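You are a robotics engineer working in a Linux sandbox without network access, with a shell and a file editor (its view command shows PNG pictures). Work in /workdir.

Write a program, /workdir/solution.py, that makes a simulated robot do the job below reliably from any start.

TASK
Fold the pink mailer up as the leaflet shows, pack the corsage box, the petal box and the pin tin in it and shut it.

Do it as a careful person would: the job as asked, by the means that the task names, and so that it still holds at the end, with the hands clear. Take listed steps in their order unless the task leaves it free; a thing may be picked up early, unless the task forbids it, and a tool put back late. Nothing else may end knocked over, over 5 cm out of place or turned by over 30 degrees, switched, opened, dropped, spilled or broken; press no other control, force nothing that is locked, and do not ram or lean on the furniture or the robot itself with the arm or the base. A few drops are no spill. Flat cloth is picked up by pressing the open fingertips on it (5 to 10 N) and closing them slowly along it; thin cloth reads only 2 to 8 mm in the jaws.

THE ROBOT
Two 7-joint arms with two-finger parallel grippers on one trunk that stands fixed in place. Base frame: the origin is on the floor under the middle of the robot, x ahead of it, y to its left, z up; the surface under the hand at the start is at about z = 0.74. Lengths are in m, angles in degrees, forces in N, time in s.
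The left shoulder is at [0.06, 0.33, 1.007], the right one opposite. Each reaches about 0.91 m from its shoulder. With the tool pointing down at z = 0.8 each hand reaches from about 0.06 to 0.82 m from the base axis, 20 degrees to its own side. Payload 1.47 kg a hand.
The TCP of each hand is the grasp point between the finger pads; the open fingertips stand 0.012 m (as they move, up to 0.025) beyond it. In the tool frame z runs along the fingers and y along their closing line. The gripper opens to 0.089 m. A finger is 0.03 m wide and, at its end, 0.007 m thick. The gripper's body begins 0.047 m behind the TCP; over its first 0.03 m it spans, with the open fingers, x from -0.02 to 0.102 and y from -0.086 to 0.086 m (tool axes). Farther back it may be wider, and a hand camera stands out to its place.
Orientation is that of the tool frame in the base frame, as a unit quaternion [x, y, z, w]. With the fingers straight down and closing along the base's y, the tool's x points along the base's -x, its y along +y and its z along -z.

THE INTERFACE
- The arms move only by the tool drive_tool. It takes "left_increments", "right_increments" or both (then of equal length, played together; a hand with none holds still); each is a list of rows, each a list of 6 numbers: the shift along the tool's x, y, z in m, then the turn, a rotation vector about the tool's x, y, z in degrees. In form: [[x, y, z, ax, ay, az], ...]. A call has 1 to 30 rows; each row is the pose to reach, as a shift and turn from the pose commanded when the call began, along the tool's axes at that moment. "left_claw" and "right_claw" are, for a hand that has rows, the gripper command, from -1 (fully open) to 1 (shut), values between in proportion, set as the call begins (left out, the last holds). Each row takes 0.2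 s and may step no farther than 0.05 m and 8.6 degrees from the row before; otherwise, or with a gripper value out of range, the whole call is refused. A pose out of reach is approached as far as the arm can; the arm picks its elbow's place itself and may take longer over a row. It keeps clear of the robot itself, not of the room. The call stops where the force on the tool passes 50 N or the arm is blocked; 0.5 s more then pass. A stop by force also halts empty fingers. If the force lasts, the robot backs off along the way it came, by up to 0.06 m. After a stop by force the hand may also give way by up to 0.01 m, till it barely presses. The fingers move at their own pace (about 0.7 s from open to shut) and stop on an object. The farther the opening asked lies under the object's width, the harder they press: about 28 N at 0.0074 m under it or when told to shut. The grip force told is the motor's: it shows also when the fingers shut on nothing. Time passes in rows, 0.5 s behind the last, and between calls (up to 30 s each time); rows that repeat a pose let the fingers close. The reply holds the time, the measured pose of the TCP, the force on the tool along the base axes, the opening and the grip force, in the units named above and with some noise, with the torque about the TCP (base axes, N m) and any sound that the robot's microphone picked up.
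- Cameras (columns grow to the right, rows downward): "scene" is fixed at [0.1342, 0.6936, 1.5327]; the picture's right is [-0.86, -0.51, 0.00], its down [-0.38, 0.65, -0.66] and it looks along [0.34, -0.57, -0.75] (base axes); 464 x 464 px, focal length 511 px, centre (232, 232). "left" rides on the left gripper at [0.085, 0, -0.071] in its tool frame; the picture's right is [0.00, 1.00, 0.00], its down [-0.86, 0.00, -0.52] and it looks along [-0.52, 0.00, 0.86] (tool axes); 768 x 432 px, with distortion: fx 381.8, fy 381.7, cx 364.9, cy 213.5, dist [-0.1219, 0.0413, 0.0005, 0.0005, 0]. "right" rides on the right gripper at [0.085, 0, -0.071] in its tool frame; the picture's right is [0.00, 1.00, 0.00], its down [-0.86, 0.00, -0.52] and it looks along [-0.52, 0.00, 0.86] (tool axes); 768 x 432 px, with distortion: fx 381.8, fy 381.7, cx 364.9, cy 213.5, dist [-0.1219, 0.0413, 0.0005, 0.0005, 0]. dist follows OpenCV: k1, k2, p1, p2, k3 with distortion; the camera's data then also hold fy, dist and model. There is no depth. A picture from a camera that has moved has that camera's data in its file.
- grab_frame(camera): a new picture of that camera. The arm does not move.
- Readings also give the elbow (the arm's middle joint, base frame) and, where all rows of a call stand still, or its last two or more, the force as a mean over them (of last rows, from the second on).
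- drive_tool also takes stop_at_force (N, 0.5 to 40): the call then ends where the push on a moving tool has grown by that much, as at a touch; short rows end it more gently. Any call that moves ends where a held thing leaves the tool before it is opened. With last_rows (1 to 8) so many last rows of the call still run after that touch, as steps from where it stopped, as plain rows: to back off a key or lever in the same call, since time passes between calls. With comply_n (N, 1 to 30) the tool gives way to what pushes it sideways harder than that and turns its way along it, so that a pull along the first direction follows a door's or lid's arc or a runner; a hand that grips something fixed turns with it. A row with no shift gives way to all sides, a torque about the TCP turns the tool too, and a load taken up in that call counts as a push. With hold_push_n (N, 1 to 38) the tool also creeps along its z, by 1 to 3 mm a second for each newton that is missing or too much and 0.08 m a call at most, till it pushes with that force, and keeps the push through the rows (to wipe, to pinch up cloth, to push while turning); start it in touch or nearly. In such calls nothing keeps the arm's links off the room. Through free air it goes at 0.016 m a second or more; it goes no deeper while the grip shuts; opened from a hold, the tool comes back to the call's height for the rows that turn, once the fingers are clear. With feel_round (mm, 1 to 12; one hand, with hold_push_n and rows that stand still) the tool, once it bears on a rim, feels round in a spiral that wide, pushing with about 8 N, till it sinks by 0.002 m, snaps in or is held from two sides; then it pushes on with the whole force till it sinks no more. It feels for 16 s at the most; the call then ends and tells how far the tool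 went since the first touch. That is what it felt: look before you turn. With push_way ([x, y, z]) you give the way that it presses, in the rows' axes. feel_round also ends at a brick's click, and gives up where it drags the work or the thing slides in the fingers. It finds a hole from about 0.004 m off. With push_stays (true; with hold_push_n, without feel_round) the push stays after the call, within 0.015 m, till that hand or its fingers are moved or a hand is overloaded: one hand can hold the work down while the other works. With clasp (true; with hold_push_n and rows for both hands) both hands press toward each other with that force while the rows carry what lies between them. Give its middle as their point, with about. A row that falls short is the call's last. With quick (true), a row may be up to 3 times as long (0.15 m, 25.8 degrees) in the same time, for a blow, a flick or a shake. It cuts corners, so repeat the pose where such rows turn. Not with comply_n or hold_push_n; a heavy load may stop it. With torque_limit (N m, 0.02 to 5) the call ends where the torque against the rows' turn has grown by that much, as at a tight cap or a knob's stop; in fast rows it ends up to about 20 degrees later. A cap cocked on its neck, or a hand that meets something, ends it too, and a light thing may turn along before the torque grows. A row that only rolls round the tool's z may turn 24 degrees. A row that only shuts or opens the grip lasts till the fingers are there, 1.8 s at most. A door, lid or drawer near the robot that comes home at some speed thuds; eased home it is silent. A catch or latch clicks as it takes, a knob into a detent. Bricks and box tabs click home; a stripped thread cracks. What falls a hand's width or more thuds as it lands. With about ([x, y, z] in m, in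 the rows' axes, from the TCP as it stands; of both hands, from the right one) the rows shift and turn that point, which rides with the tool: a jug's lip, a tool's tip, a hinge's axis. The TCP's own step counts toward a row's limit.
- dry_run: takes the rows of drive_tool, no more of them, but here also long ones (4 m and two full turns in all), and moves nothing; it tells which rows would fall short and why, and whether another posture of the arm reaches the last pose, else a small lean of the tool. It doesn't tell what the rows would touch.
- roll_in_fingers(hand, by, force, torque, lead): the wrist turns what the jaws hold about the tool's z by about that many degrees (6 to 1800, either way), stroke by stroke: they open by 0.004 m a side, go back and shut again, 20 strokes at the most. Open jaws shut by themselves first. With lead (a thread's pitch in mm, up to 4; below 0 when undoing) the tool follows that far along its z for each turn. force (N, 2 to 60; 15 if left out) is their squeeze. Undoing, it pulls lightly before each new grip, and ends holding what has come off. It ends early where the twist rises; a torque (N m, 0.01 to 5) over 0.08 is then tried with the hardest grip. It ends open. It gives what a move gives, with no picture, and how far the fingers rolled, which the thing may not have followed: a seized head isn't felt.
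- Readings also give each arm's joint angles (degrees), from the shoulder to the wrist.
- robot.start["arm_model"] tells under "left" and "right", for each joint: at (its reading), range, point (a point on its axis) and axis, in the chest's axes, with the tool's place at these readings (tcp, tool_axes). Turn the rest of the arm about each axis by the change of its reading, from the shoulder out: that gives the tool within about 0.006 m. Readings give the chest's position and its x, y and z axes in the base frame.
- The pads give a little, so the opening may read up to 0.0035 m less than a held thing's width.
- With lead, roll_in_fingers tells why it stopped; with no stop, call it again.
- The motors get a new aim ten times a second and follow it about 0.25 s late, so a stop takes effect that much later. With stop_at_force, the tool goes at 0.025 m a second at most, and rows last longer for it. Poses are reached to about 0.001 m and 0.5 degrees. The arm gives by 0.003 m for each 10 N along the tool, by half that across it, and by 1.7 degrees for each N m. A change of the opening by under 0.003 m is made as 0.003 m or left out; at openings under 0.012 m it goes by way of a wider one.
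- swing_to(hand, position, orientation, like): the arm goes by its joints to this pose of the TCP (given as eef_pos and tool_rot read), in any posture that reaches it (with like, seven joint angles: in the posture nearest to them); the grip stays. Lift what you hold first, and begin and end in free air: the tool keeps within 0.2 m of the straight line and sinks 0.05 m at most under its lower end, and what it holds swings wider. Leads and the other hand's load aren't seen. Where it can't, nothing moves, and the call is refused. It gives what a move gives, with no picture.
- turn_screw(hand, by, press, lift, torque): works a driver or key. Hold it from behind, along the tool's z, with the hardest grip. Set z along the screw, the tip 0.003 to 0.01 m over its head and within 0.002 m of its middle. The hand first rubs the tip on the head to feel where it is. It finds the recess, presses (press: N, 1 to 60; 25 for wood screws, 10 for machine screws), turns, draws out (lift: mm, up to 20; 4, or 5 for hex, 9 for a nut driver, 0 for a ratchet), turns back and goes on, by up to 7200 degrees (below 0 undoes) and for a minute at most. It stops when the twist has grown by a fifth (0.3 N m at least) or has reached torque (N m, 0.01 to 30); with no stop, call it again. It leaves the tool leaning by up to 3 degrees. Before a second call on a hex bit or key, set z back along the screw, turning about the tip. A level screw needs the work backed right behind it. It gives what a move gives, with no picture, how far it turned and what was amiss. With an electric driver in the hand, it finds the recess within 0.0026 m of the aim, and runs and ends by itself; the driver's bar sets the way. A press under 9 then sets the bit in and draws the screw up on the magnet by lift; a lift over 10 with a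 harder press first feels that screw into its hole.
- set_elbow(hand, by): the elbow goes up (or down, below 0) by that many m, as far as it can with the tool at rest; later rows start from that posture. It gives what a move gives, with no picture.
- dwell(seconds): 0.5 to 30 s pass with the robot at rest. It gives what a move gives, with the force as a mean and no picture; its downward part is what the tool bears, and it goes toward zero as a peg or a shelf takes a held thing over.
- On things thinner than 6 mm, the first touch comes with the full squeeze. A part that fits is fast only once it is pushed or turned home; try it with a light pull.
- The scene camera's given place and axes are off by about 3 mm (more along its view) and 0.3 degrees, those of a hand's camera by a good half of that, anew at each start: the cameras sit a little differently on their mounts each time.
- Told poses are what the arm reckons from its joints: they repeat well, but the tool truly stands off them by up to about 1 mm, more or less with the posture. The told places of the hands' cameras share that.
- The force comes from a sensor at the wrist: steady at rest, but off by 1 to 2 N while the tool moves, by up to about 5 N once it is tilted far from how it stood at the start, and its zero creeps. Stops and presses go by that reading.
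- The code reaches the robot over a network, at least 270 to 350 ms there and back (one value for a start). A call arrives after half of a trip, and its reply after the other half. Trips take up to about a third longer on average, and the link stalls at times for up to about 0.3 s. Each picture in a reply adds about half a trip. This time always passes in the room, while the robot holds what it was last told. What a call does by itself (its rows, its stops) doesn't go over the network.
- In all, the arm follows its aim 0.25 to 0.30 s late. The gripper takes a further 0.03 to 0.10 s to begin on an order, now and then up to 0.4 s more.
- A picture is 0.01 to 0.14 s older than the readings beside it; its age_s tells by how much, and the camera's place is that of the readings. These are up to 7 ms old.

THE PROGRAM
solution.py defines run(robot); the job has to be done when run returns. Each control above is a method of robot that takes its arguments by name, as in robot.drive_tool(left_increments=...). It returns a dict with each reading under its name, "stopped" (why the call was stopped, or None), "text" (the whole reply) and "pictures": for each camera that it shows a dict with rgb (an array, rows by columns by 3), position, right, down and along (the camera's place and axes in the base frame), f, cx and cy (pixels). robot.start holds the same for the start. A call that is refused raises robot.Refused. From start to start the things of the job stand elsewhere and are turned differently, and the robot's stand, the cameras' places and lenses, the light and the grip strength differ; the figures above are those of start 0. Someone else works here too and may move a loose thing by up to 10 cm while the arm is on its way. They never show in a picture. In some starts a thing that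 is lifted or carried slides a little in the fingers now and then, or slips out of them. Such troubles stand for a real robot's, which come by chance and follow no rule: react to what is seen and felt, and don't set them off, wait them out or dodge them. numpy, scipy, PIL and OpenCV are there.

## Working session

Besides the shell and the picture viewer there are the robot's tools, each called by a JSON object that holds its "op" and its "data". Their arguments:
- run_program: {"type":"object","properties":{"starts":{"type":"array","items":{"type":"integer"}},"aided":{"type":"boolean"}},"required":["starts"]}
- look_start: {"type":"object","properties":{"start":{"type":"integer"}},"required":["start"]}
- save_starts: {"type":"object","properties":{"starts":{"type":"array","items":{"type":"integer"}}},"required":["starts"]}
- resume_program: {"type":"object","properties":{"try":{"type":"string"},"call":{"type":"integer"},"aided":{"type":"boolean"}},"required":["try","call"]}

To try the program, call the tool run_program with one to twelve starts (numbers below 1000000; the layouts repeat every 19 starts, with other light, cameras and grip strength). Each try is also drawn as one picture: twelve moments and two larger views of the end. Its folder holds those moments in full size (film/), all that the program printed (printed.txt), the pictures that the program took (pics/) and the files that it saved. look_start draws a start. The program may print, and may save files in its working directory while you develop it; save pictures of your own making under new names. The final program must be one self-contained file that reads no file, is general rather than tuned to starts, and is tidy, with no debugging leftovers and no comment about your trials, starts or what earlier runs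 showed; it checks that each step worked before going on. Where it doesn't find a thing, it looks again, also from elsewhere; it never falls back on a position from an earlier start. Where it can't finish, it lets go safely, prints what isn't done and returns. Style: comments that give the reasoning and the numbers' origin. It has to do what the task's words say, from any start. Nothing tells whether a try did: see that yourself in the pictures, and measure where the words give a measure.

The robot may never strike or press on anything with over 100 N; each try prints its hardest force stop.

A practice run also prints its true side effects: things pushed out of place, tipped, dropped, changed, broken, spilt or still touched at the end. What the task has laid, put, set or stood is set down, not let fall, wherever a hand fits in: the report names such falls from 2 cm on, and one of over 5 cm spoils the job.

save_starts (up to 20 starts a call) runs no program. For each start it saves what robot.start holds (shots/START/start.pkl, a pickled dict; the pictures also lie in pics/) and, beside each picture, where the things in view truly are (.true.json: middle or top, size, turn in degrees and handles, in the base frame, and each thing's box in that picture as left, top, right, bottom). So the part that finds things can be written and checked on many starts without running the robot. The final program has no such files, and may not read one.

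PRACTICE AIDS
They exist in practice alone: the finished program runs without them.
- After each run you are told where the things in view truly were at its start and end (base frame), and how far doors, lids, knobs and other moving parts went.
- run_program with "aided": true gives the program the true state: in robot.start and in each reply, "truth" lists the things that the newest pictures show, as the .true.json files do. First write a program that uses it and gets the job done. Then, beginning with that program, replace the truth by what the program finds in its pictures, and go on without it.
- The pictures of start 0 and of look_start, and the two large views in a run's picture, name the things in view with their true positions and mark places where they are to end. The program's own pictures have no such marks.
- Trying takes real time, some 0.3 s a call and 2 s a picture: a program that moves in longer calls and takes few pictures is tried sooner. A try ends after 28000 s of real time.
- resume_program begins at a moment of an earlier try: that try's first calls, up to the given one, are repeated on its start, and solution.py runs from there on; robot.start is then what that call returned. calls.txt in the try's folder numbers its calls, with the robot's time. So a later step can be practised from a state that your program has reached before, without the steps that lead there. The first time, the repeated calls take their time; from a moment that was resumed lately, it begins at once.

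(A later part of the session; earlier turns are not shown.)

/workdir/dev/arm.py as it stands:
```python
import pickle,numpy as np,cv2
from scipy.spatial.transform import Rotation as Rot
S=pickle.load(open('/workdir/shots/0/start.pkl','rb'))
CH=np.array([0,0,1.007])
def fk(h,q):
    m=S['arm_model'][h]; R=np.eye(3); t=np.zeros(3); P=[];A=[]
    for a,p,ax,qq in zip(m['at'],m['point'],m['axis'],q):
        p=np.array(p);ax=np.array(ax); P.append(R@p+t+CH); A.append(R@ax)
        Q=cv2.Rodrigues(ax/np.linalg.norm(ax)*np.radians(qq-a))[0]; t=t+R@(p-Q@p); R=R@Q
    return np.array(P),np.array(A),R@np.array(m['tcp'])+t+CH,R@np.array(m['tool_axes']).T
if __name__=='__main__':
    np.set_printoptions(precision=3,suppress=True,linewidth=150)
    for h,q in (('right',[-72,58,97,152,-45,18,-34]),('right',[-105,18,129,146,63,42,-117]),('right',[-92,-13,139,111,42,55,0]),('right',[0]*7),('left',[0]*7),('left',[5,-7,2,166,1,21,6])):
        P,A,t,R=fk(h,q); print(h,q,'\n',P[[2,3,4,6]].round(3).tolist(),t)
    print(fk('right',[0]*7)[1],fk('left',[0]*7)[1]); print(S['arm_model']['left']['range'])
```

```bash
cd /workdir && cat fin/h_walls.py fin/k_run.py
```

```text
# ---------------------------------------------------------------- back wall, ears and side walls

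def lifting_pose(M, s):
    """A deeper hold on the front wall than hold_pose, to lift the blank by."""
    return M.pose((-0.0615, 0.05 * s, 0.045), -90 * s, (0, 25 * s))


def fold_back(job, deepest):
    """The left hand works the back wall by the lid's wing. If the blank still lies flat, the right
    hand first lifts it into a ramp so that the wing can be reached. With the lid kept upright, the
    wall is then pressed down to 160 degrees, till the grip is at the height given."""
    M = job.hold(-1, 0, lifting_pose)
    P, axis, front_hinge = job.aim[-1], M.vec(0, 1, 0), M.pt(-0.0615, 0, CARD / 2)
    LIFT = 0.17                                        # leaves room for the gripper under the wing
    ramp = -math.degrees(math.asin(LIFT / 0.3635))     # the flap's end stays on the table

    def lifted(h):
        return P.turned(axis, 12 * h / LIFT, front_hinge).up(h)

    def wing(h, floor, wall, lid, along=0.058):
        """The grip on the wing; floor, wall and lid are angles against the table."""
        hinge = front_hinge + V(0, 0, h) + sum(M.vec(size * cs(a)[0], 0, size * cs(a)[1])
                                               for size, a in ((0.123, floor), (0.063, wall)))
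        return Pose(hinge + M.vec(along, 0.092, 0), M.psi, M.vec(0, 72, 0)[:2]).back(0.026).turned(axis, -lid, hinge)

    def move(a, b, n):
        steps = np.linspace(a, b, n + 1)[1:]
        job.play({1: job.line(job.aim[1], [wing(*k) for k in steps]), -1: [lifted(k[0]) for k in steps]})
        return b

    if job.angle('back') < 45:
        at = (LIFT, ramp, ramp, ramp, 0.058)
        near = wing(*at).back(0.055).up(-0.018)
        job.both([near.moved((0, 0.02, 0.08))], [P.up(0.03), lifted(LIFT)], step=0.03, openings={1: 0.04})
        job.go(1, near)
        job.go(1, wing(*at).up(-0.004), wing(*at), step=0.01)
        job.pinch(1, 'wing')
        at = move(at, (0.07, -3, 0, 2, 0.058), 8)
        at = move(at, (0, 0, 40, 42, 0.058), 10)
        job.state.update({'back': 45, 'L wing': 8})
    else:
        at = (0, 0, job.angle('back'), job.lid_angle, 0.058)
        job.go(1, wing(*at).back(0.07), opening=0.05)
        job.go(1, wing(*at), step=0.015)
        job.pinch(1, 'wing')
    at = move(at, (0, 0, 85, 85, 0.058), 9)
    at = move(at, (0, 0, 150, 85, 0.058), 13)
    job.state.update({'back': 80, 'lid': -25, 'L back ear': -36, 'R back ear': -36})
    for wall in range(156, 200, 4):
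        at = move(at, (0, 0, wall, 85, 0.058), 2)
        if job.pose(1).tcp[2] < TABLE + deepest or job.push(1) > 45:
            break

    # The wing has crept some 4 mm in the pads. The lid's fold, bent back meanwhile, is
    # bent 15 degrees forward, so that the lid stands nearly upright by itself.
    at = move(at, (0, 0, 90, 85, 0.054), 14)
    at = move(at, (0, 0, 82, 97, 0.054), 3)
    move(at, (0, 0, 88, 78, 0.054), 4)
    job.release(1, 0.045, job.aim[1].back(0.07), job.aim[1].back(0.12).up(0.04))
    job.swing(1, watch_pose(M, 1))
    job.let_go()
    job.go(-1, hold_pose(M, -1).up(0.13))
    job.look({'back': 86, 'lid': -8}, sweep(40, 100, 'back') + sweep(-45, 15, 'lid'))


# The finger's lean along x and y for each angle of an ear, chosen to keep the
# gripper's body off the lid's wing (back ear, +1) and off the front wall (front ear, -1).
EAR_LEANS = {1: np.array([(-15, 15, 50), (0, 12, 50), (45, -8, 45), (90, -16, 32), (130, -18, 18), (165, -20, 10)]),
             -1: np.array([(-65, -10, 0), (0, -10, 5), (45, -6, 18), (90, 0, 22), (130, 8, 16), (165, 12, 10)])}


EAR_IN = 72    # an ear at this angle is pushed the rest of the way by the side wall


def ear_name(s, end):
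    return '%s %s ear' % (SIDE[s], 'back' if end > 0 else 'front')


def ear_pose(M, s, end, angle):
    """A shut fingertip on the outer face of an ear, 36 mm from its hinge."""
    table, (c, sn) = EAR_LEANS[end], cs(angle)
    P = M.pose((0, 0, 0), -145 * s, (np.interp(angle, table[:, 0], table[:, 1]), s * np.interp(angle, table[:, 0], table[:, 2])))
    along, inward = M.vec(-end * sn, s * c, 0), M.vec(-end * c, -s * sn, 0)
    half = 0.015 * abs(inward @ P.R[:, 0]) + 0.006 * abs(inward @ P.R[:, 1]) + CARD / 2
    return P.put(M.pt(end * 0.0615, s * 0.0999, 0.019) + 0.036 * along - half * inward, TIP)


def fold_ears(job, s):
    """Pushes both ears of a side far enough in that they spring back to 83 degrees."""
    M = job.hold(-s)
    for end, goal in ((1, 172), (-1, 164)):
        name = ear_name(s, end)
        if job.angle(name) >= EAR_IN:
            continue
        if job.angle(name) > 40:
            goal += 7         # it has been pushed before, and not far enough
        start = EAR_LEANS[end][0, 0]
        A = ear_pose(M, s, end, start)
        if end > 0:
            job.go(s, *(A.moved(M.vec(0.05, y * s, z)) for y, z in ((0.07, 0.07), (0.04, 0.015), (0.006, 0))), opening=0)
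        else:
            job.go(s, A.up(0.085), A.up(0.06), opening=0)
        job.go(s, A, step=0.015)
        job.go(s, *(ear_pose(M, s, end, a) for a in np.linspace(start, goal, 21)), step=0.012)
        job.state[name] = 83
        job.go(s, *(ear_pose(M, s, end, a) for a in np.linspace(goal, goal - 90, 7)), step=0.015)
        job.go(s, job.aim[s].back(0.02), job.aim[s].back(0.02).up(0.07))
    job.park(s)
    job.look(sweeps=sweep(-45, 115, ear_name(s, 1), ear_name(s, -1)))


def raise_side(job, s):
    """The holding hand tips the box so that this side's flap leaves the table; a finger goes
    under it and bends it up to 95 degrees, from where it springs back to 42."""
    M = job.hold(-s, 0)
    P, outer = job.aim[-s], SIDE[s] + ' outer'
    # The box rolls on the far flap's end while that lies flat, else on the floor's edge.
    pivot, roll = (0.225, 11) if job.angle(SIDE[-s] + ' outer') < 20 else (0.104, 13.5)

    def tipped(part):
        return P.turned(M.vec(1, 0, 0), s * roll * part, M.pt(0, -s * pivot, 0))

    def under(angle):
        (c, sn), reach = cs(angle), np.interp(angle, (20, 60), (0.118, 0.095))
        return M.pose((-0.02, s * (0.1032 + reach * c + 0.002 * sn), CARD / 2 + reach * sn - 0.002 * c), 0,
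                      (-22, s * np.interp(angle, (30, 90), (52, 25))), (0, s * 0.006, tip_z(0)))

    beside = under(20).moved(M.vec(0, 0.045 * s, 0.004))
    job.play({s: job.line(job.aim[s], [beside.up(0.09), beside]), -s: [tipped(k / 8) for k in range(9)]}, {s: 0})
    job.go(s, under(20), step=0.02)
    job.play({s: [under(20 + 2 * k) for k in range(1, 9)], -s: [tipped(k / 8) for k in range(7, -1, -1)] + [P.up(-0.004)]})
    job.state[outer] = 42
    job.go(s, *(under(a) for a in range(40, 96, 5)), step=0.012)
    job.go(s, *(under(a) for a in range(85, 29, -10)), *(under(35).moved(M.vec(0, 0.05 * s, z)) for z in (0, 0.07)))
    job.park(s)
    job.look(sweeps=sweep(0, 70, outer))


def square_back(job, s):
    """Under the lid's weight the back wall sags by some degrees, and its ears then stand too high for the
    side walls to roll over. A push on the wing from behind brings it back, and its fold's friction keeps it."""
    M = job.hold(-s)
    lid = job.angle('lid') + 5         # the lid's own fold gives about that much

    def behind(back, y=0.135):
        x = 0.0615 + 0.063 * cs(back)[0] + 0.066 * cs(back + lid)[0] + 0.011
        return M.pose((x, s * y, 0.13), 0, (5, s * 45), TIP)

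    clear = behind(job.angle('back') - 12)
    job.go(s, M.pose((0.06, s * 0.21, 0.16), 0, (5, s * 45), TIP), clear.moved(M.vec(0, s * 0.055, 0)), clear, opening=0)
    job.go(s, behind(88), step=0.012)
    job.go(s, behind(76), behind(76, 0.19), M.pose((0.04, s * 0.22, 0.16), 0, (5, s * 45), TIP), step=0.025)
    job.park(s)
    job.look({'back': 87})


def roll_side(job, s):
    """With the fingers 46 mm apart, the outer one pushes the flap upright and over the ears, and the
    inner one takes it down inside. Shutting then lays it against the outer wall, and a press on
    the wall's top seats its two tabs, each with a click."""
    M = job.hold(-s)
    w, clicks = 0.046, job.clicks

    def inner(y, z, lean=0, opening=w):
        return M.pose((-0.014, s * y, z), 0, (-28, s * lean), (0, s * opening / 2, tip_z(opening)))

    def rising(angle):
        c, sn = cs(angle)
        return inner(0.1032 + 0.1 * c + 0.009 * sn, CARD / 2 + 0.1 * sn - 0.004 * c, np.interp(angle, (32, 90), (38, 20)))

    def over(angle):
        c, sn = cs(angle)
        return inner(0.1 + 0.04 * c + 0.008 * sn, 0.07 + 0.034 * sn, (180 - angle) / 4.5)

    def on_top(x, z):
        return M.pose((x, s * 0.0998, z), 0, (-28, 0), TIP)

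    job.go(s, rising(32).moved(M.vec(0, 0.06 * s, 0.08)), rising(32).moved(M.vec(0, 0.045 * s, 0)), opening=w)
    job.go(s, *(rising(a) for a in (32, 45, 60, 75, 88)), step=0.012)
    job.go(s, *(over(a) for a in range(105, 181, 15)), step=0.006)
    job.state.update({SIDE[s] + ' outer': 78, SIDE[s] + ' top': 44, SIDE[s] + ' inner': 17})
    job.go(s, inner(0.11 - w, 0.06), inner(0.11 - w, 0.05), inner(0.1065 - w, 0.026), step=0.005)
    if job.push(s) > 18:
        raise Hitch('a finger came down on the wall')
    # The hand rises as it shuts, so that the inner wall's tabs don't catch on the floor.
    for opening, z in ((0.033, 0.026), (0.02, 0.028), (0, 0.031), (0, 0.034), (0, 0.037), (0, 0.04)):
        P = inner(0.1055 - max(opening, 0.0105), z, 0, max(opening, 0.0105))
        if job.grip(s, opening, P) < 0.0115:
            break
    try:
        job.go(s, P.up(-0.016), step=0.0015, touch=12)
    except Slip:
        pass                  # the pads are meant to slide down the wall here
    job.release(s, 0.025, P.up(0.065))
    for x in (0.008, -0.025, 0.022):
        job.go(s, on_top(x, 0.095), on_top(x, 0.095), on_top(x, 0.082), step=0.01, opening=0)
        job.go(s, on_top(x, 0.055), step=0.0015, touch=18)
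        job.go(s, on_top(x, 0.1))
        if job.tabs[s] + job.clicks - clicks >= 2:
            break
    job.tabs[s] += job.clicks - clicks
    job.park(s)
    wall = [SIDE[s] + ' ' + part for part in ('outer', 'top', 'inner')]
    if job.tabs[s]:
        job.locked.update([*wall, ear_name(s, 1), ear_name(s, -1)], ['front', 'back'] if job.tabs[-s] else [])
        job.state.update(dict.fromkeys(job.locked, 90))
    job.look(sweeps=() if job.tabs[s] else sweep(0, 110, *wall))


# ---------------------------------------------------------------- the job

WALLS_X = 0.48    # where the arms have the most room round the side walls
LID_X = 0.44      # nearer, so that the left arm reaches behind the upright lid
FLAP_IN = 70      # from this angle on, the steering finger can take the flap in
WING_IN = 78      # from this angle on, a wing's rounded edge guides it into the box


def move_box(job, s, x, room):
    job.choose_station(x, room)
    job.achieve('moving the box', lambda: job.box.gap(job.station) < 0.02, Job.drag, s)


def fold_walls(job):
    """The leaflet's steps 2 to 5."""
    deeper = iter(np.arange(0, 0.1, 0.0025))      # each new try bends a fold a little farther

    def front_up():
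        return job.angle('front') > 33

    job.achieve('calibrating the cameras', lambda: job.calibrated, calibrate)
    job.achieve('lifting the front wall', front_up, lift_front)
    job.achieve('creasing the front wall', lambda: job.angle('front') > 81,
                lambda job: crease_front(job, 0.0215 - next(deeper)))
    deeper = iter(np.arange(0, 0.1, 0.004))
    job.achieve('folding the back wall', lambda: job.angle('back') > 80 and 70 < job.lid_angle < 97,
                lambda job: fold_back(job, 0.073 - next(deeper)))
    move_box(job, -1, WALLS_X, BLANK_ROOM)
    for s in (1, -1):
        job.achieve('folding the %s ears' % HAND[s],
                    lambda: min(job.angle(ear_name(s, end)) for end in (1, -1)) >= EAR_IN, fold_ears, s)
    for s in (-1, 1):
        job.achieve('raising the %s side' % HAND[s], lambda: job.angle(SIDE[s] + ' outer') > 33, raise_side, s)
    for s in (1, -1):
        job.achieve('locking the %s wall' % HAND[s], lambda: job.tabs[s] >= 2, lock_side, s)


def lock_side(job, s):
    if not job.tabs[-s] and job.angle('back') < 86:
        square_back(job, s)
    roll_side(job, s)


def pack_things(job):
    move_box(job, 1, LID_X, BOX_ROOM)
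    for name in [*ITEMS, *ITEMS]:         # twice, as setting one down may shift another
        job.achieve('packing the ' + name, lambda: is_packed(job, name), pack, name, tries=5)


def close_box(job):
    """The leaflet's steps 6 and 7."""
    job.achieve('folding the wings and the flap',
                lambda: min(job.angle('L wing'), job.angle('R wing')) >= WING_IN and job.angle('flap') >= FLAP_IN,
                fold_lid_parts)
    job.achieve('shutting the lid', lambda: job.lid_angle > 177, shut_lid, tries=1)


def run(robot):
    job = Job(robot)
    stages = [('finding the things', survey), ('folding the mailer', fold_walls),
              ('packing', pack_things), ('shutting the mailer', close_box)]
    for i, (_, stage) in enumerate(stages):
        try:
            stage(job)
        except (GiveUp, Hitch) as reason:
            print('Stopped: %s. Not done: %s.' % (reason, ', '.join(name for name, _ in stages[i:])))
            try:
                job.clear()
            except Hitch as hitch:
                print('The hands could not be raised: %s.' % hitch)
            return
    print('The mailer is folded, packed and shut.')
```

```bash
cd /workdir && cat fin/i_pack.py fin/j_lid.py
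```

```text
# ---------------------------------------------------------------- packing

BOX_ROOM = 0.22    # half of the box, and room for the open gripper beside it


def corners_in_box(job, name):
    return job.box.local(ITEMS[name].faces(job.things[name])[0])


def is_inside(job, name):
    return (abs(corners_in_box(job, name).mean(0)[:2]) < (0.06, 0.1)).all()


def is_packed(job, name):
    """In the box, clear of where the wings and the flap come down, and leaving the tin its room."""
    if name not in job.things or not is_inside(job, name):
        return False
    item, c = ITEMS[name], corners_in_box(job, name)
    (x, low, _), (_, high, _) = c.min(0), c.max(0)
    tin = ITEMS['pin tin']
    return x > -0.051 and low > -0.078 and high < 0.084 and (item is tin or max(low - tin.y, tin.y - high) > 0.0215)


def gate(M, at=TIP):
    """Beside the box, where the hand may turn without meeting the lid's wing."""
    return M.pose((-0.03, -0.25, 0.13), 135, at=at)


def look_into_box(job):
    M = job.box
    job.go(-1, M.pose((-0.03, 0, 0.17), 180), opening=0.08)
    view = job.view('right')
    if not job.fit([view, job.view('left')]):
        raise Hitch('the mailer is not seen as expected')
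    job.things = {name: f for name, f in job.things.items() if not is_inside(job, name)}
    note_things(job, [view])


def hunt(job, name):
    """Looks for a thing that is not where it was: in the box, then over the table on the right."""
    job.things.pop(name, None)
    job.go(-1, gate(job.box).up(0.04), opening=0.08)
    look_into_box(job)
    job.go(-1, gate(job.box).up(0.04))
    y = job.box.o[1]
    for x, dy, az in ((0.43, -0.27, 90), (0.43, -0.45, 90), (0.6, -0.35, 0), (0.3, -0.35, 150), (0.55, -0.55, 90)):
        if name in job.things:
            return
        job.go(-1, Pose((x, y + dy, TABLE + 0.27), az))
        note_things(job, [job.view('right'), job.view('scene')])
    if name not in job.things:
        raise GiveUp('the %s can no longer be found' % name)


def grasp_pose(job, name):
    """Fingertips at the level of the table, to either side of the thing's width."""
    item, f, M = ITEMS[name], job.things[name], job.box
    at, p = (0, 0, tip_z(item.width)), V(f['x'], f['y'], TABLE)
    if is_inside(job, name):
        az = M.psi + (90 if item.round else 180 + wrap(f['psi'] - M.psi, 180))
        lean = 0 if item.round else np.interp(M.local(p)[1], (-0.05, -0.02, 0.02, 0.055), (8, 0, 0, -12))
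        return Pose(p, az, M.vec(0, lean, 0)[:2], at)
    middle = heading_from(-1, p) + 60
    return Pose(p, 90 if item.round else middle + wrap(f['psi'] - middle, 180), at=at)


def pack(job, name):
    """The right hand takes a thing from wherever it lies and sets it down in its place in the box."""
    item = ITEMS[name]
    job.let_go()
    job.park(1)
    for _ in range(4):
        if name not in job.things:
            hunt(job, name)
            if is_packed(job, name):
                return
        inside, (x, y, _) = is_inside(job, name), corners_in_box(job, name).mean(0)
        if not inside and y > 0.025 - BOX_ROOM and abs(x) < 0.2:
            job.park(-1)
            job.choose_station(LID_X, BOX_ROOM)
            job.drag(1)
            job.park(1)
            job.look()
        G = grasp_pose(job, name)
        way = [gate(job.box).up(0.04)] if inside != (job.box.local(job.aim[-1].tcp)[1] > -0.12) else []
        job.go(-1, *way, G.up(0.14), opening=0.08)
        job.sync(-1)
        seen = find_item(job.view('right'), item)
        job.things.pop(name)
        if seen:
            job.things[name] = seen
            if seen['whole'] and math.hypot(seen['x'] - G.p[0], seen['y'] - G.p[1]) < 0.025:
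                break
    else:
        raise Hitch('the %s is not seen under the hand' % name)

    # It may lie on the board, the table or the box's floor, so the fingertips feel for the ground.
    G = grasp_pose(job, name)
    job.go(-1, G.up(0.1), G.up(0.04), step=0.025, opening=item.width + (0.012 if inside else 0.02))
    job.things.pop(name)
    job.go(-1, G.up(-0.003), step=0.003, touch=2.5)
    ground = job.aim[-1].p[2] - TABLE
    if ground > 0.016 and not inside:
        raise Hitch('a finger came down on the %s' % name)
    height = item.height - 0.011
    G = G.up(min(ground, 0.006) + height)
    job.go(-1, G)
    if abs(job.grip(-1, item.width - 0.008) - item.width) > 0.004:
        raise Hitch('the fingers did not close on the %s' % name)

    def slot(M):
        """A leaning thing lands on its inner edge. The tin is gripped along x, between the other two."""
        if item.round:
            return M.pose((-0.008, item.y, CARD + height), 90, at=G.at)
        edge = -math.copysign(item.width / 2, item.y)
        return M.pose((0.002, item.y + edge, CARD), 180, (0, item.lean), (0, edge, G.at[2] + height)).about(G.at)

    try:
        D = slot(job.box)
        way = [] if inside else [D.put(gate(job.box).p, G.at)]
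        job.go(-1, G.up(0.03 if inside else 0.1), *way, step=0.03)
        if not inside and not job.fit([job.view('left')]):
            raise Hitch('the mailer is not seen as expected')
        D = slot(job.box)
        job.go(-1, D.up(0.03 if inside else 0.1), D.up(0.016), step=0.03)
    except Hitch:
        if job.opening(-1) > item.width - 0.004:       # still held: back to where it came from
            job.go(-1, job.aim[-1].up(0.05), G.up(0.1), G, step=0.03)
        raise
    job.go(-1, D.up(-0.003), step=0.002, touch=3)
    job.release(-1, item.width + 0.007, job.aim[-1].back(0.03), step=0.01)
    job.go(-1, job.aim[-1].moved(job.box.vec(-0.01, 0, 0.11)))
    look_into_box(job)


# ---------------------------------------------------------------- the lid

# Corners of the two shut fingertips and of their thicker part behind, from the tip, in tool axes.
FINGERTIP = np.array([(x, y, 0) for x in (-0.015, 0.015) for y in (-0.006, 0.006)]
                     + [(x, y, -0.012) for x in (-0.011, 0.011) for y in (-0.013, 0.013)])


def touching(P, point, normal):
    """Pose P, placed so that the shut fingers just touch the card at this point of its middle plane."""
    return P.put(point + normal * (CARD / 2 + (FINGERTIP @ (P.R.T @ -normal)).max()), TIP)


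def toward_front(M, angle):
    """Direction at this angle from the blank's x, over the top toward the front wall."""
    return M.vec(cs(angle)[0], 0, cs(angle)[1])


def lid_pose(M, A, x, y, up, s, lean, at):
    """A pose given as for an upright lid (x behind it, up from its hinge), turned with it to angle A."""
    return M.pose(LID_HINGE + V(x, y, up), -90 * s, lean, at).turned(M.vec(0, 1, 0), 90 - A, M.pt(*LID_HINGE))


def wing_pose(M, A, s, x, out, opening, swing=0):
    """From the side, the front fingertip at x behind the lid and `out` beyond the wing's hinge."""
    y = s * (0.092 + out)
    return lid_pose(M, A, x, y, 0.072 if s > 0 else 0.06, s, (0, 75 * s), (0, s * opening / 2, tip_z(opening))).turned(
        V(0, 0, -s), swing, M.pt(LID_HINGE[0] + x, y, 0))


def fold_wing(job, M, A, s, openings):
    """A finger rolls the wing round to the lid's inside, with the other finger behind the lid.
    Closing them then creases it without any push on the box. The hand stays on."""
    w = 0.051
    job.go(s, wing_pose(M, A, s, 0.028, 0.08, w, 15), wing_pose(M, A, s, 0.028, 0.04, w, 15), opening=w)
    job.go(s, *(wing_pose(M, A, s, 0.014 * cs(a)[0] - 0.039 * cs(a)[1], 0.037 * cs(a)[0] + 0.004 * cs(a)[1], w, 15 - a / 6)
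                for a in range(0, 91, 15)), wing_pose(M, A, s, -0.039, -0.011, w), step=0.007)
    job.state[SIDE[s] + ' wing'] = 98
    job.grip(s, 0.036, wing_pose(M, A, s, -0.033, -0.011, 0.036))
    job.go(s, wing_pose(M, A, s, -0.033, -0.033, 0.036), step=0.006)
    for w in openings:
        if job.grip(s, w, wing_pose(M, A, s, 0.0015 - max(w, 0.007), -0.033, max(w, 0.007))) < 0.009:
            break
    if not 0.004 < job.opening(s) < openings[-1] + 0.011:
        raise Hitch('the wing is not between the fingers')


def leave_wing(job, M, A, s):
    for w in (0.025, 0.045, 0.07):
        job.grip(s, w, wing_pose(M, A, s, 0.003 - w, -0.033, w))
    job.go(s, wing_pose(M, A, s, 0.008 - w, -0.03, w), wing_pose(M, A, s, 0.008 - w, 0.06, w), step=0.025)


def fold_flap(job, M, A):
    """A shut left finger bends the tuck flap to 150 degrees, which leaves it at 79. Farther, and it would not
    spring against the front wall to keep the lid shut; less, and steering it in would push the box away."""
    def bending(angle):
        P = M.pose((0, 0, 0), -90, (np.interp(angle, (0, 60, 150), (12, 0, -12)), 15))
        point = (M.pt(*LID_HINGE) + 0.12 * toward_front(M, A) + M.vec(0, -0.01, 0)
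                 + np.interp(angle, (0, 60), (0.043, 0.038)) * toward_front(M, A + angle))
        return touching(P, point, toward_front(M, A + angle - 90))

    job.go(1, bending(-25).up(0.04), bending(-25), opening=0)
    job.go(1, *(bending(a) for a in range(-15, 121, 15)), step=0.01)
    job.state['flap'] = 79
    job.go(1, *(bending(a) for a in (135, 142, 149, 155, 155)), step=0.005)
    job.go(1, *(bending(a) for a in range(140, 59, -20)), bending(60).up(0.03), step=0.015)


def fold_lid_parts(job):
    """The left hand steadies the lid by its flap while the right folds its wing. The right then
    holds on, and the left folds the flap and the other wing."""
    job.let_go()
    job.both([watch_pose(job.box, 1)], [gate(job.box).up(0.05), watch_pose(job.box, -1)])
    job.drag(1)
    job.park(1)
    job.look({'lid': job.angle('lid')})
    flat = job.angle('flap') < 25
    M, A = job.box if flat else job.hold(1), job.lid_angle

    def on_flap(up):
        return lid_pose(M, A, 0, -0.04 + 0.36 * (up - 0.125), up, 1, (0, 20), TIP)

    above = M.pose((0.03, 0.15, 0.28), -90, (0, 25))
    if flat:
        job.go(1, above, on_flap(0.21), on_flap(0.195), opening=0.05)
        job.go(1, on_flap(0.125), step=0.015)
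        job.pinch(1, 'tuck flap')
    fold_wing(job, M, A, -1, (0.018, 0, 0))
    if flat:
        job.release(1, 0.03, on_flap(0.2))
    else:
        job.let_go()
        job.go(1, above)
    if job.angle('flap') < FLAP_IN:
        fold_flap(job, M, A)
    if job.angle('L wing') < WING_IN:
        job.go(1, M.pose((0.08, 0.18, 0.24), -90, (5, 50)))
        # Shut only to 20 mm, this wing rests near 90 degrees and leaves more room for the things.
        fold_wing(job, M, A, 1, (0.026, 0.019) if job.angle('L wing') < 60 else (0.022, 0.012))
        leave_wing(job, M, A, 1)
    job.go(1, watch_pose(M, 1).up(0.12))
    leave_wing(job, M, A, -1)
    job.go(-1, watch_pose(M, -1).up(0.12))       # high enough to have the flap in the picture
    job.look({'flap': 79, 'L wing': 90, 'R wing': 103}, sweep(0, 125, 'flap', 'L wing', 'R wing'))


def on_lid(M, angle):
    """The shut left fingers on the lid's outer face, 0.092 m from its hinge."""
    P = M.pose((0, 0, 0), 0, (np.interp(angle, (85, 150), (14, 0)), np.interp(angle, (110, 170), (50, 25))))
    point = M.pt(*LID_HINGE) + 0.092 * toward_front(M, angle) + M.vec(0, np.interp(angle, (105, 144), (0.03, -0.005)), 0)
    return touching(P, point, toward_front(M, angle - 90))


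def from_front(M, point, normal):
    """The shut right fingers on something that faces the robot."""
    return touching(M.pose((0, 0, 0), 90, (-25, -48)), point, normal)


def tuck_flap(job):
    """The left hand pushes the lid down. The right first keeps the box from sliding, then steers the flap
    in: at 152 degrees of the lid, its end is level with the front wall and clears it from 102 on."""
    M, A = job.box, job.lid_angle

    def on_wall(z):
        return M.pose((-0.037, -0.091, z), 0, (0, -65), TIP)

    def steering(lid, flap):
        hinge = M.pt(*LID_HINGE) + 0.12 * toward_front(M, lid) + M.vec(0, -0.028, 0)
        down = toward_front(M, lid + flap)
        reach = min(0.04, (hinge[2] - TABLE - 0.086) / -down[2])       # the fingertip stays above the front wall
        return from_front(M, hinge + reach * down, toward_front(M, lid + flap - 90))

    if A < 125:
        job.go(-1, on_wall(0.09).moved(M.vec(0, -0.08, 0.04)), on_wall(0.085), opening=0)
        job.go(-1, on_wall(0.06), step=0.002, touch=4)
        job.go(-1, job.aim[-1].up(-0.006), step=0.003)
    behind = 0.025 * toward_front(M, A - 90)
    job.go(1, on_lid(M, A).moved(behind + M.vec(0.01, 0.13, 0.02)), on_lid(M, A).moved(behind), opening=0)
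    job.state['lid'] = 45
    if job.go(1, *(on_lid(M, a) for a in np.linspace(min(A, 140), 144, 16)), step=0.01, touch=12):
        raise Hitch('a wing catches on the wall')
    first = steering(144, 55).moved(M.vec(-0.02, 0, 0.01))
    job.go(-1, job.aim[-1].moved(M.vec(0, -0.02, 0.02)), first.moved(M.vec(0, -0.09, 0)), first, step=0.03, opening=0)
    job.go(-1, *(steering(144, a) for a in range(60, 111, 10)), step=0.005)
    angles = np.linspace(144, 158, 8)
    job.play({1: [on_lid(M, a) for a in angles], -1: [steering(a, np.interp(a, (150, 158), (110, 106))) for a in angles]})
    job.go(-1, job.aim[-1].moved(M.vec(-0.03, -0.01, 0.01)), job.aim[-1].moved(M.vec(-0.04, -0.03, 0)), step=0.02)


def shut_lid(job):
    """Only friction keeps the lid shut. So while the left hand presses it home, the right pushes the front
    wall snug against the flap, and the left then lifts off too slowly for the lid to gather speed."""
    M = job.box
    wall = from_front(M, M.pt(-0.0615, -0.045, 0.052), M.vec(-1, 0, 0))
    if job.lid_angle < 160:
        tuck_flap(job)
    else:
        job.both([on_lid(M, 160).moved(M.vec(0, 0.1, 0.04)), on_lid(M, 160).up(0.01)],
                 [wall.moved(M.vec(-0.04, -0.1, 0.05))], openings={1: 0, -1: 0})
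    job.go(1, *(on_lid(M, a) for a in range(162, 191, 4)), step=0.003, touch=12)
    down = job.aim[1]
    # A flap that went outside of the front wall stops the lid 7 mm short.
    if down.p[2] < on_lid(M, 177.5).p[2]:
        job.both([down.up(-0.004)], [wall.moved(M.vec(-0.02, 0, 0))], step=0.015)
        job.go(-1, wall.moved(M.vec(0.012, 0, 0)), step=0.002, touch=3)
        job.go(-1, job.aim[-1].moved(M.vec(-0.025, -0.02, 0.02)), step=0.01)
    job.go(1, down.up(0.008), step=0.001)

    # With its camera underneath, the left hand looks level along the lid, where any gap stands out.
    level = M.pose((0, 0.2, 0.12), 90, (0, 38))
    job.both([down.up(0.08), level.up(0.06), level], [watch_pose(M, -1, 70)], step=0.03, openings={1: 0.085})
    inside = [{'lid': a, 'flap': 179 - a} for a in range(70, 93, 2)]
    outside = [{'lid': a, 'flap': f} for a in range(35, 70, 5) for f in range(40, 91, 10)]
    job.look({'lid': 90, 'flap': 89}, [inside + outside])
```

```bash
cd /workdir && cat fin/a_geom.py fin/b_model.py; for i in 0,40 20,40 -20,40; do echo == $i; timeout 200 python dev/mock.py 0 in=$i; done
```

```text
import math
import re

import cv2
import numpy as np
from scipy.spatial.transform import Rotation as Rot

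TABLE = 0.74                       # height of the table top (task text)
HAND = {1: 'left', -1: 'right'}    # a side is +1 for left and -1 for right, as y is
SIDE = {1: 'L', -1: 'R'}


# ---------------------------------------------------------------- geometry

def V(*a):
    return np.array(a, float)


def cs(degrees):
    return V(math.cos(math.radians(degrees)), math.sin(math.radians(degrees)))


def spin(axis, degrees):
    return cv2.Rodrigues(np.asarray(axis, float) * math.radians(degrees))[0]


def wrap(degrees, period=360):
    return (degrees + period / 2) % period - period / 2


def turn_between(A, B):
    return math.degrees(math.acos(min(1, max(-1, (np.trace(A.T @ B) - 1) / 2))))


def tip_z(opening):
    """How far the fingertips stand beyond the TCP: they swing on 55 mm links,
    from 0.012 m when open to 0.025 m when shut."""
    return math.sqrt(0.055 ** 2 - (opening / 2 - 0.009) ** 2) - 0.0299


TIP = (0, 0, tip_z(0))


class Pose:
    """A tool pose: the point `at` (tool axes) lies at p, the camera side heads
    to az, and the wrist leans from the upright by `lean` degrees along x, y."""

    def __init__(self, p, az, lean=(0, 0), at=(0, 0, 0)):
        self.p, self.az, self.lean, self.at = V(*p), float(az), V(*lean), V(*at)
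        self.R = spin((-lean[1], lean[0], 0), 1) @ spin((0, 0, 1), az) @ np.diag([1., -1, -1])
        self.tcp = self.p - self.R @ self.at

    @staticmethod
    def of(tcp, R, az_near):
        up = -R[:, 2]
        s = math.hypot(up[0], up[1])
        lean = up[:2] / max(s, 1e-9) * math.degrees(math.atan2(s, up[2]))
        x = spin((-lean[1], lean[0], 0), -1) @ R[:, 0]
        return Pose(tcp, az_near + wrap(math.degrees(math.atan2(x[1], x[0])) - az_near), lean)

    def put(self, p, at):
        return Pose(p, self.az, self.lean, at)

    def about(self, at):
        return self.put(self.tcp + self.R @ V(*at), at)

    def moved(self, d):
        return self.put(self.p + V(*d), self.at)

    def up(self, d):
        return self.moved((0, 0, d))

    def back(self, d):
        return self.moved(-d * self.R[:, 2])

    def toward(self, b, s):
        a = self.about(b.at)
        return Pose(a.p + s * (b.p - a.p), a.az + s * (b.az - a.az), a.lean + s * (b.lean - a.lean), b.at)

    def turned(self, axis, degrees, point):
        Q = spin(axis, degrees)
        return Pose.of(point + Q @ (self.tcp - point), Q @ self.R, self.az + degrees * axis[2]).about(self.at)


class Frame:
    """Axes on the table. The mailer's: origin under the middle of its floor,
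    x toward the lid, y to the left."""

    def __init__(self, x, y, psi):
        self.o, self.psi, self.R = V(x, y, TABLE), psi, spin((0, 0, 1), psi)

    def pt(self, *p):
        return self.o + self.R @ V(*p)

    def vec(self, *d):
        return self.R @ V(*d)

    def local(self, p):
        return (np.asarray(p) - self.o) @ self.R

    def pose(self, p, az, lean=(0, 0), at=(0, 0, 0)):
        return Pose(self.pt(*p), az + self.psi, self.R[:2, :2] @ V(*lean), at)

    def gap(self, other):
        """How far the two frames differ at the box's ends, 0.1 m from the middle."""
        return np.linalg.norm(self.o - other.o) + 0.1 * math.radians(abs(wrap(self.psi - other.psi)))


# ---------------------------------------------------------------- the mailer as a model

CARD = 0.003                       # thickness; the hinges lie in its middle
LID_HINGE = V(0.0635, 0, 0.0645)   # in the mailer's axes, with the back wall up


class Panel:
    """One convex panel, given in mm as it lies in the flat blank."""

    def __init__(self, parent, hinge, axis, outline):
        self.parent, self.axis = parent, axis
        self.hinge = V(*hinge, 1.5) / 1000
        c = np.array(outline, float) / 1000
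        e = np.roll(c, -1, 0) - c
        n = np.c_[e[:, 1], -e[:, 0]] / np.linalg.norm(e, axis=1)[:, None]
        self.corners, self.normals = c, n * np.sign((c[0] - c.mean(0)) @ n[0])
        self.limits = (c * self.normals).sum(1)

    def holds(self, xy):
        return (xy @ self.normals.T <= self.limits).all(1)


def build_blank():
    """The panels, parents first. An angle is 0 when flat and 90 when folded up.
    The outlines are measured on pictures of the blank."""
    def rect(x0, x1, y0, y1):
        return [(x0, y0), (x1, y0), (x1, y1), (x0, y1)]

    flap = [(244.5, 87.7), (284, 87.7), (293, 83.5), (299, 77), (302.3, 67)]
    ear = [(64.5, 99.9), (64.5, 157.7), (107.5, 157.7), (121, 133), (123.3, 99.9)]
    wing = [(239, 92), (220, 146.4), (177, 146.4), (159, 134.8), (141, 119.7), (131, 105), (126.5, 92)]
    P = {'floor': Panel(None, (0, 0), None, rect(-61.5, 61.5, -103.2, 103.2)),
         'front': Panel('floor', (-61.5, 0), (0, 1, 0), rect(-125, -61.5, -99.9, 99.9)),
         'back': Panel('floor', (61.5, 0), (0, -1, 0), rect(61.5, 124.5, -99.9, 99.9)),
         'lid': Panel('back', (124.5, 0), (0, -1, 0), rect(124.5, 244.5, -92.5, 92.5)),
         'flap': Panel('lid', (244.5, 0), (0, -1, 0), flap + [(x, -y) for x, y in flap[::-1]])}
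    for s, n in SIDE.items():
        for name, parent, y0, outline in (
                ('front ear', 'front', 99.9, [(-x, y) for x, y in ear]),
                ('back ear', 'back', 99.9, ear),
                ('outer', 'floor', 103.2, rect(-63.4, 63.4, 103.2, 166.3)),
                ('top', n + ' outer', 166.3, rect(-59.2, 59.2, 166.3, 173.1)),
                ('inner', n + ' top', 173.1, [(-59.2, 173.1), (59.2, 173.1), (56.3, 234.7), (-56.3, 234.7)]),
                ('wing', 'lid', 92, wing)):
            P[n + ' ' + name] = Panel(parent, (0, s * y0), (s, 0, 0), [(x, s * y) for x, y in outline])

    # Every 4 mm along each outline: the point, its outward normal, and whether
    # it is a cut edge (those show the flutes in black and white) or a fold.
    for name, p in P.items():
        xy, out = [], []
        for a, b, n in zip(p.corners, np.roll(p.corners, -1, 0), p.normals):
            k = max(1, round(np.linalg.norm(b - a) / 0.004))
            xy += [a + (b - a) * (i + 0.5) / k for i in range(k)]
            out += [n] * k
        xy, out = np.array(xy), np.array(out)
        keep = np.hypot(xy[:, 0] + 0.125, xy[:, 1]) > 0.013           # not the thumb notch
        keep &= (abs(xy[:, 1]) < 0.234) | (abs(abs(xy[:, 0]) - 0.032) > 0.012)   # nor the tabs
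        p.rim, p.out = xy[keep], out[keep]
        p.cut = ~np.any([q.holds(p.rim + 0.0005 * p.out) for q in P.values() if q is not p], 0)
    return P


PANELS = build_blank()


def place(state):
    """Rotation and shift of each panel for a state: x, y, psi and hinge angles."""
    out = {'floor': (spin((0, 0, 1), state['psi']), V(state['x'], state['y'], TABLE))}
    for name, p in PANELS.items():
        if p.parent:
            R, t = out[p.parent]
            Q = spin(p.axis, state.get(name, 0))
            out[name] = R @ Q, R @ (p.hinge - Q @ p.hinge) + t
    return out


def faces(state):
    """Both faces of every panel, as polygons in the base frame."""
    return [np.c_[PANELS[n].corners, np.full(len(PANELS[n].corners), z)] @ R.T + t
            for n, (R, t) in place(state).items() for z in (0, CARD)]


def first_hit(placed, eye, rays):
    """Depth at which each ray meets the mailer, inf where it misses."""
    depth = np.full(len(rays), np.inf)
    for name, (R, t) in placed.items():
        o, d = (eye - t) @ R, rays @ R
        s = ((CARD if o[2] > CARD / 2 else 0) - o[2]) / np.where(abs(d[:, 2]) < 1e-9, 1e-9, d[:, 2])
        hit = (s > 0) & (s < depth) & PANELS[name].holds(o[:2] + s[:, None] * d[:, :2])
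        depth[hit] = s[hit]
    return depth
== 0,40
survey           3   9 r.sw=46
calibrate        7  69 l.j4=162 r.sw=46
lift_front      16 119 r.odd=172 r.dq=23
crease_fron0.    6  72 r.sw=89
fold_back0.     27 130 l.j7=172 l.ez=891 r.sw=55
fold_ears1      17 106 l.j4=168 l.j7=170 l.j6=-1
fold_ears-1     20 117 r.sw=106 r.j7=170
raise_side-1     8  62 
raise_side1     14  83 r.sw=58
roll_side1      17 130 l.sw=180 l.j4=165 l.odd=184 l.j7=182 l.j6=-134 l.ez=809 l.err=155 l.dq=60
roll_side-1     22 143 r.sw=66
packco          12 100 r.sw=73 r.j7=166
packpe          12 111 r.sw=67 r.j7=168
packpi          12  90 
fold_lid_parts  43 203 r.odd=172 r.dq=22
shut_lid        15 187 r.sw=65
The mailer is folded, packed and shut.
263 calls 1769 rows 63 pics 18 extra
== 20,40
survey           3   9 r.sw=46
calibrate        7  69 l.j4=162 l.j7=169 r.sw=46
lift_front      17 119 r.odd=172 r.dq=23
crease_fron0.    6  72 r.sw=89
fold_back0.     27 130 l.j7=172 l.ez=891 r.sw=55
fold_ears1      19 114 l.j4=168 l.j7=171 l.j6=-1
fold_ears-1     23 125 r.sw=106 r.j7=170
raise_side-1     8  62 
raise_side1     18  91 l.err=18 l.dq=27 r.sw=58
roll_side1      17 130 l.sw=59
roll_side-1     25 151 r.sw=66
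packco          12 100 r.sw=73 r.j7=166
packpe          12 111 r.sw=67 r.j7=168
packpi          12  90 
fold_lid_parts  44 203 r.odd=172 r.dq=22
shut_lid        16 187 r.sw=65 l.sw=49
The mailer is folded, packed and shut.
278 calls 1801 rows 63 pics 25 extra
== -20,40
survey           3   9 r.sw=46
calibrate        7  69 l.sw=60 l.j4=162 l.dq=22 r.sw=46
lift_front      17 119 l.sw=71 l.dq=22 r.odd=172 r.dq=23
crease_fron0.    6  72 r.sw=89
fold_back0.     27 130 l.sw=63 l.ez=875 r.sw=55
fold_ears1      16 106 l.sw=53 l.j4=167 l.j6=-1
fold_ears-1     20 117 r.sw=106 r.j7=170 l.err=3 l.dq=25
raise_side-1     8  62 
raise_side1     15  83 r.sw=58
roll_side1      14 122 
roll_side-1     25 151 r.sw=66
packco          12 100 l.dq=25 r.sw=73 r.j7=166
packpe          12 111 r.sw=67 r.j7=168
packpi          12  90 
fold_lid_parts  47 211 l.err=1 l.dq=21 r.odd=172 r.dq=22
shut_lid        15 187 r.sw=65
The mailer is folded, packed and shut.
268 calls 1777 rows 63 pics 21 extra
```

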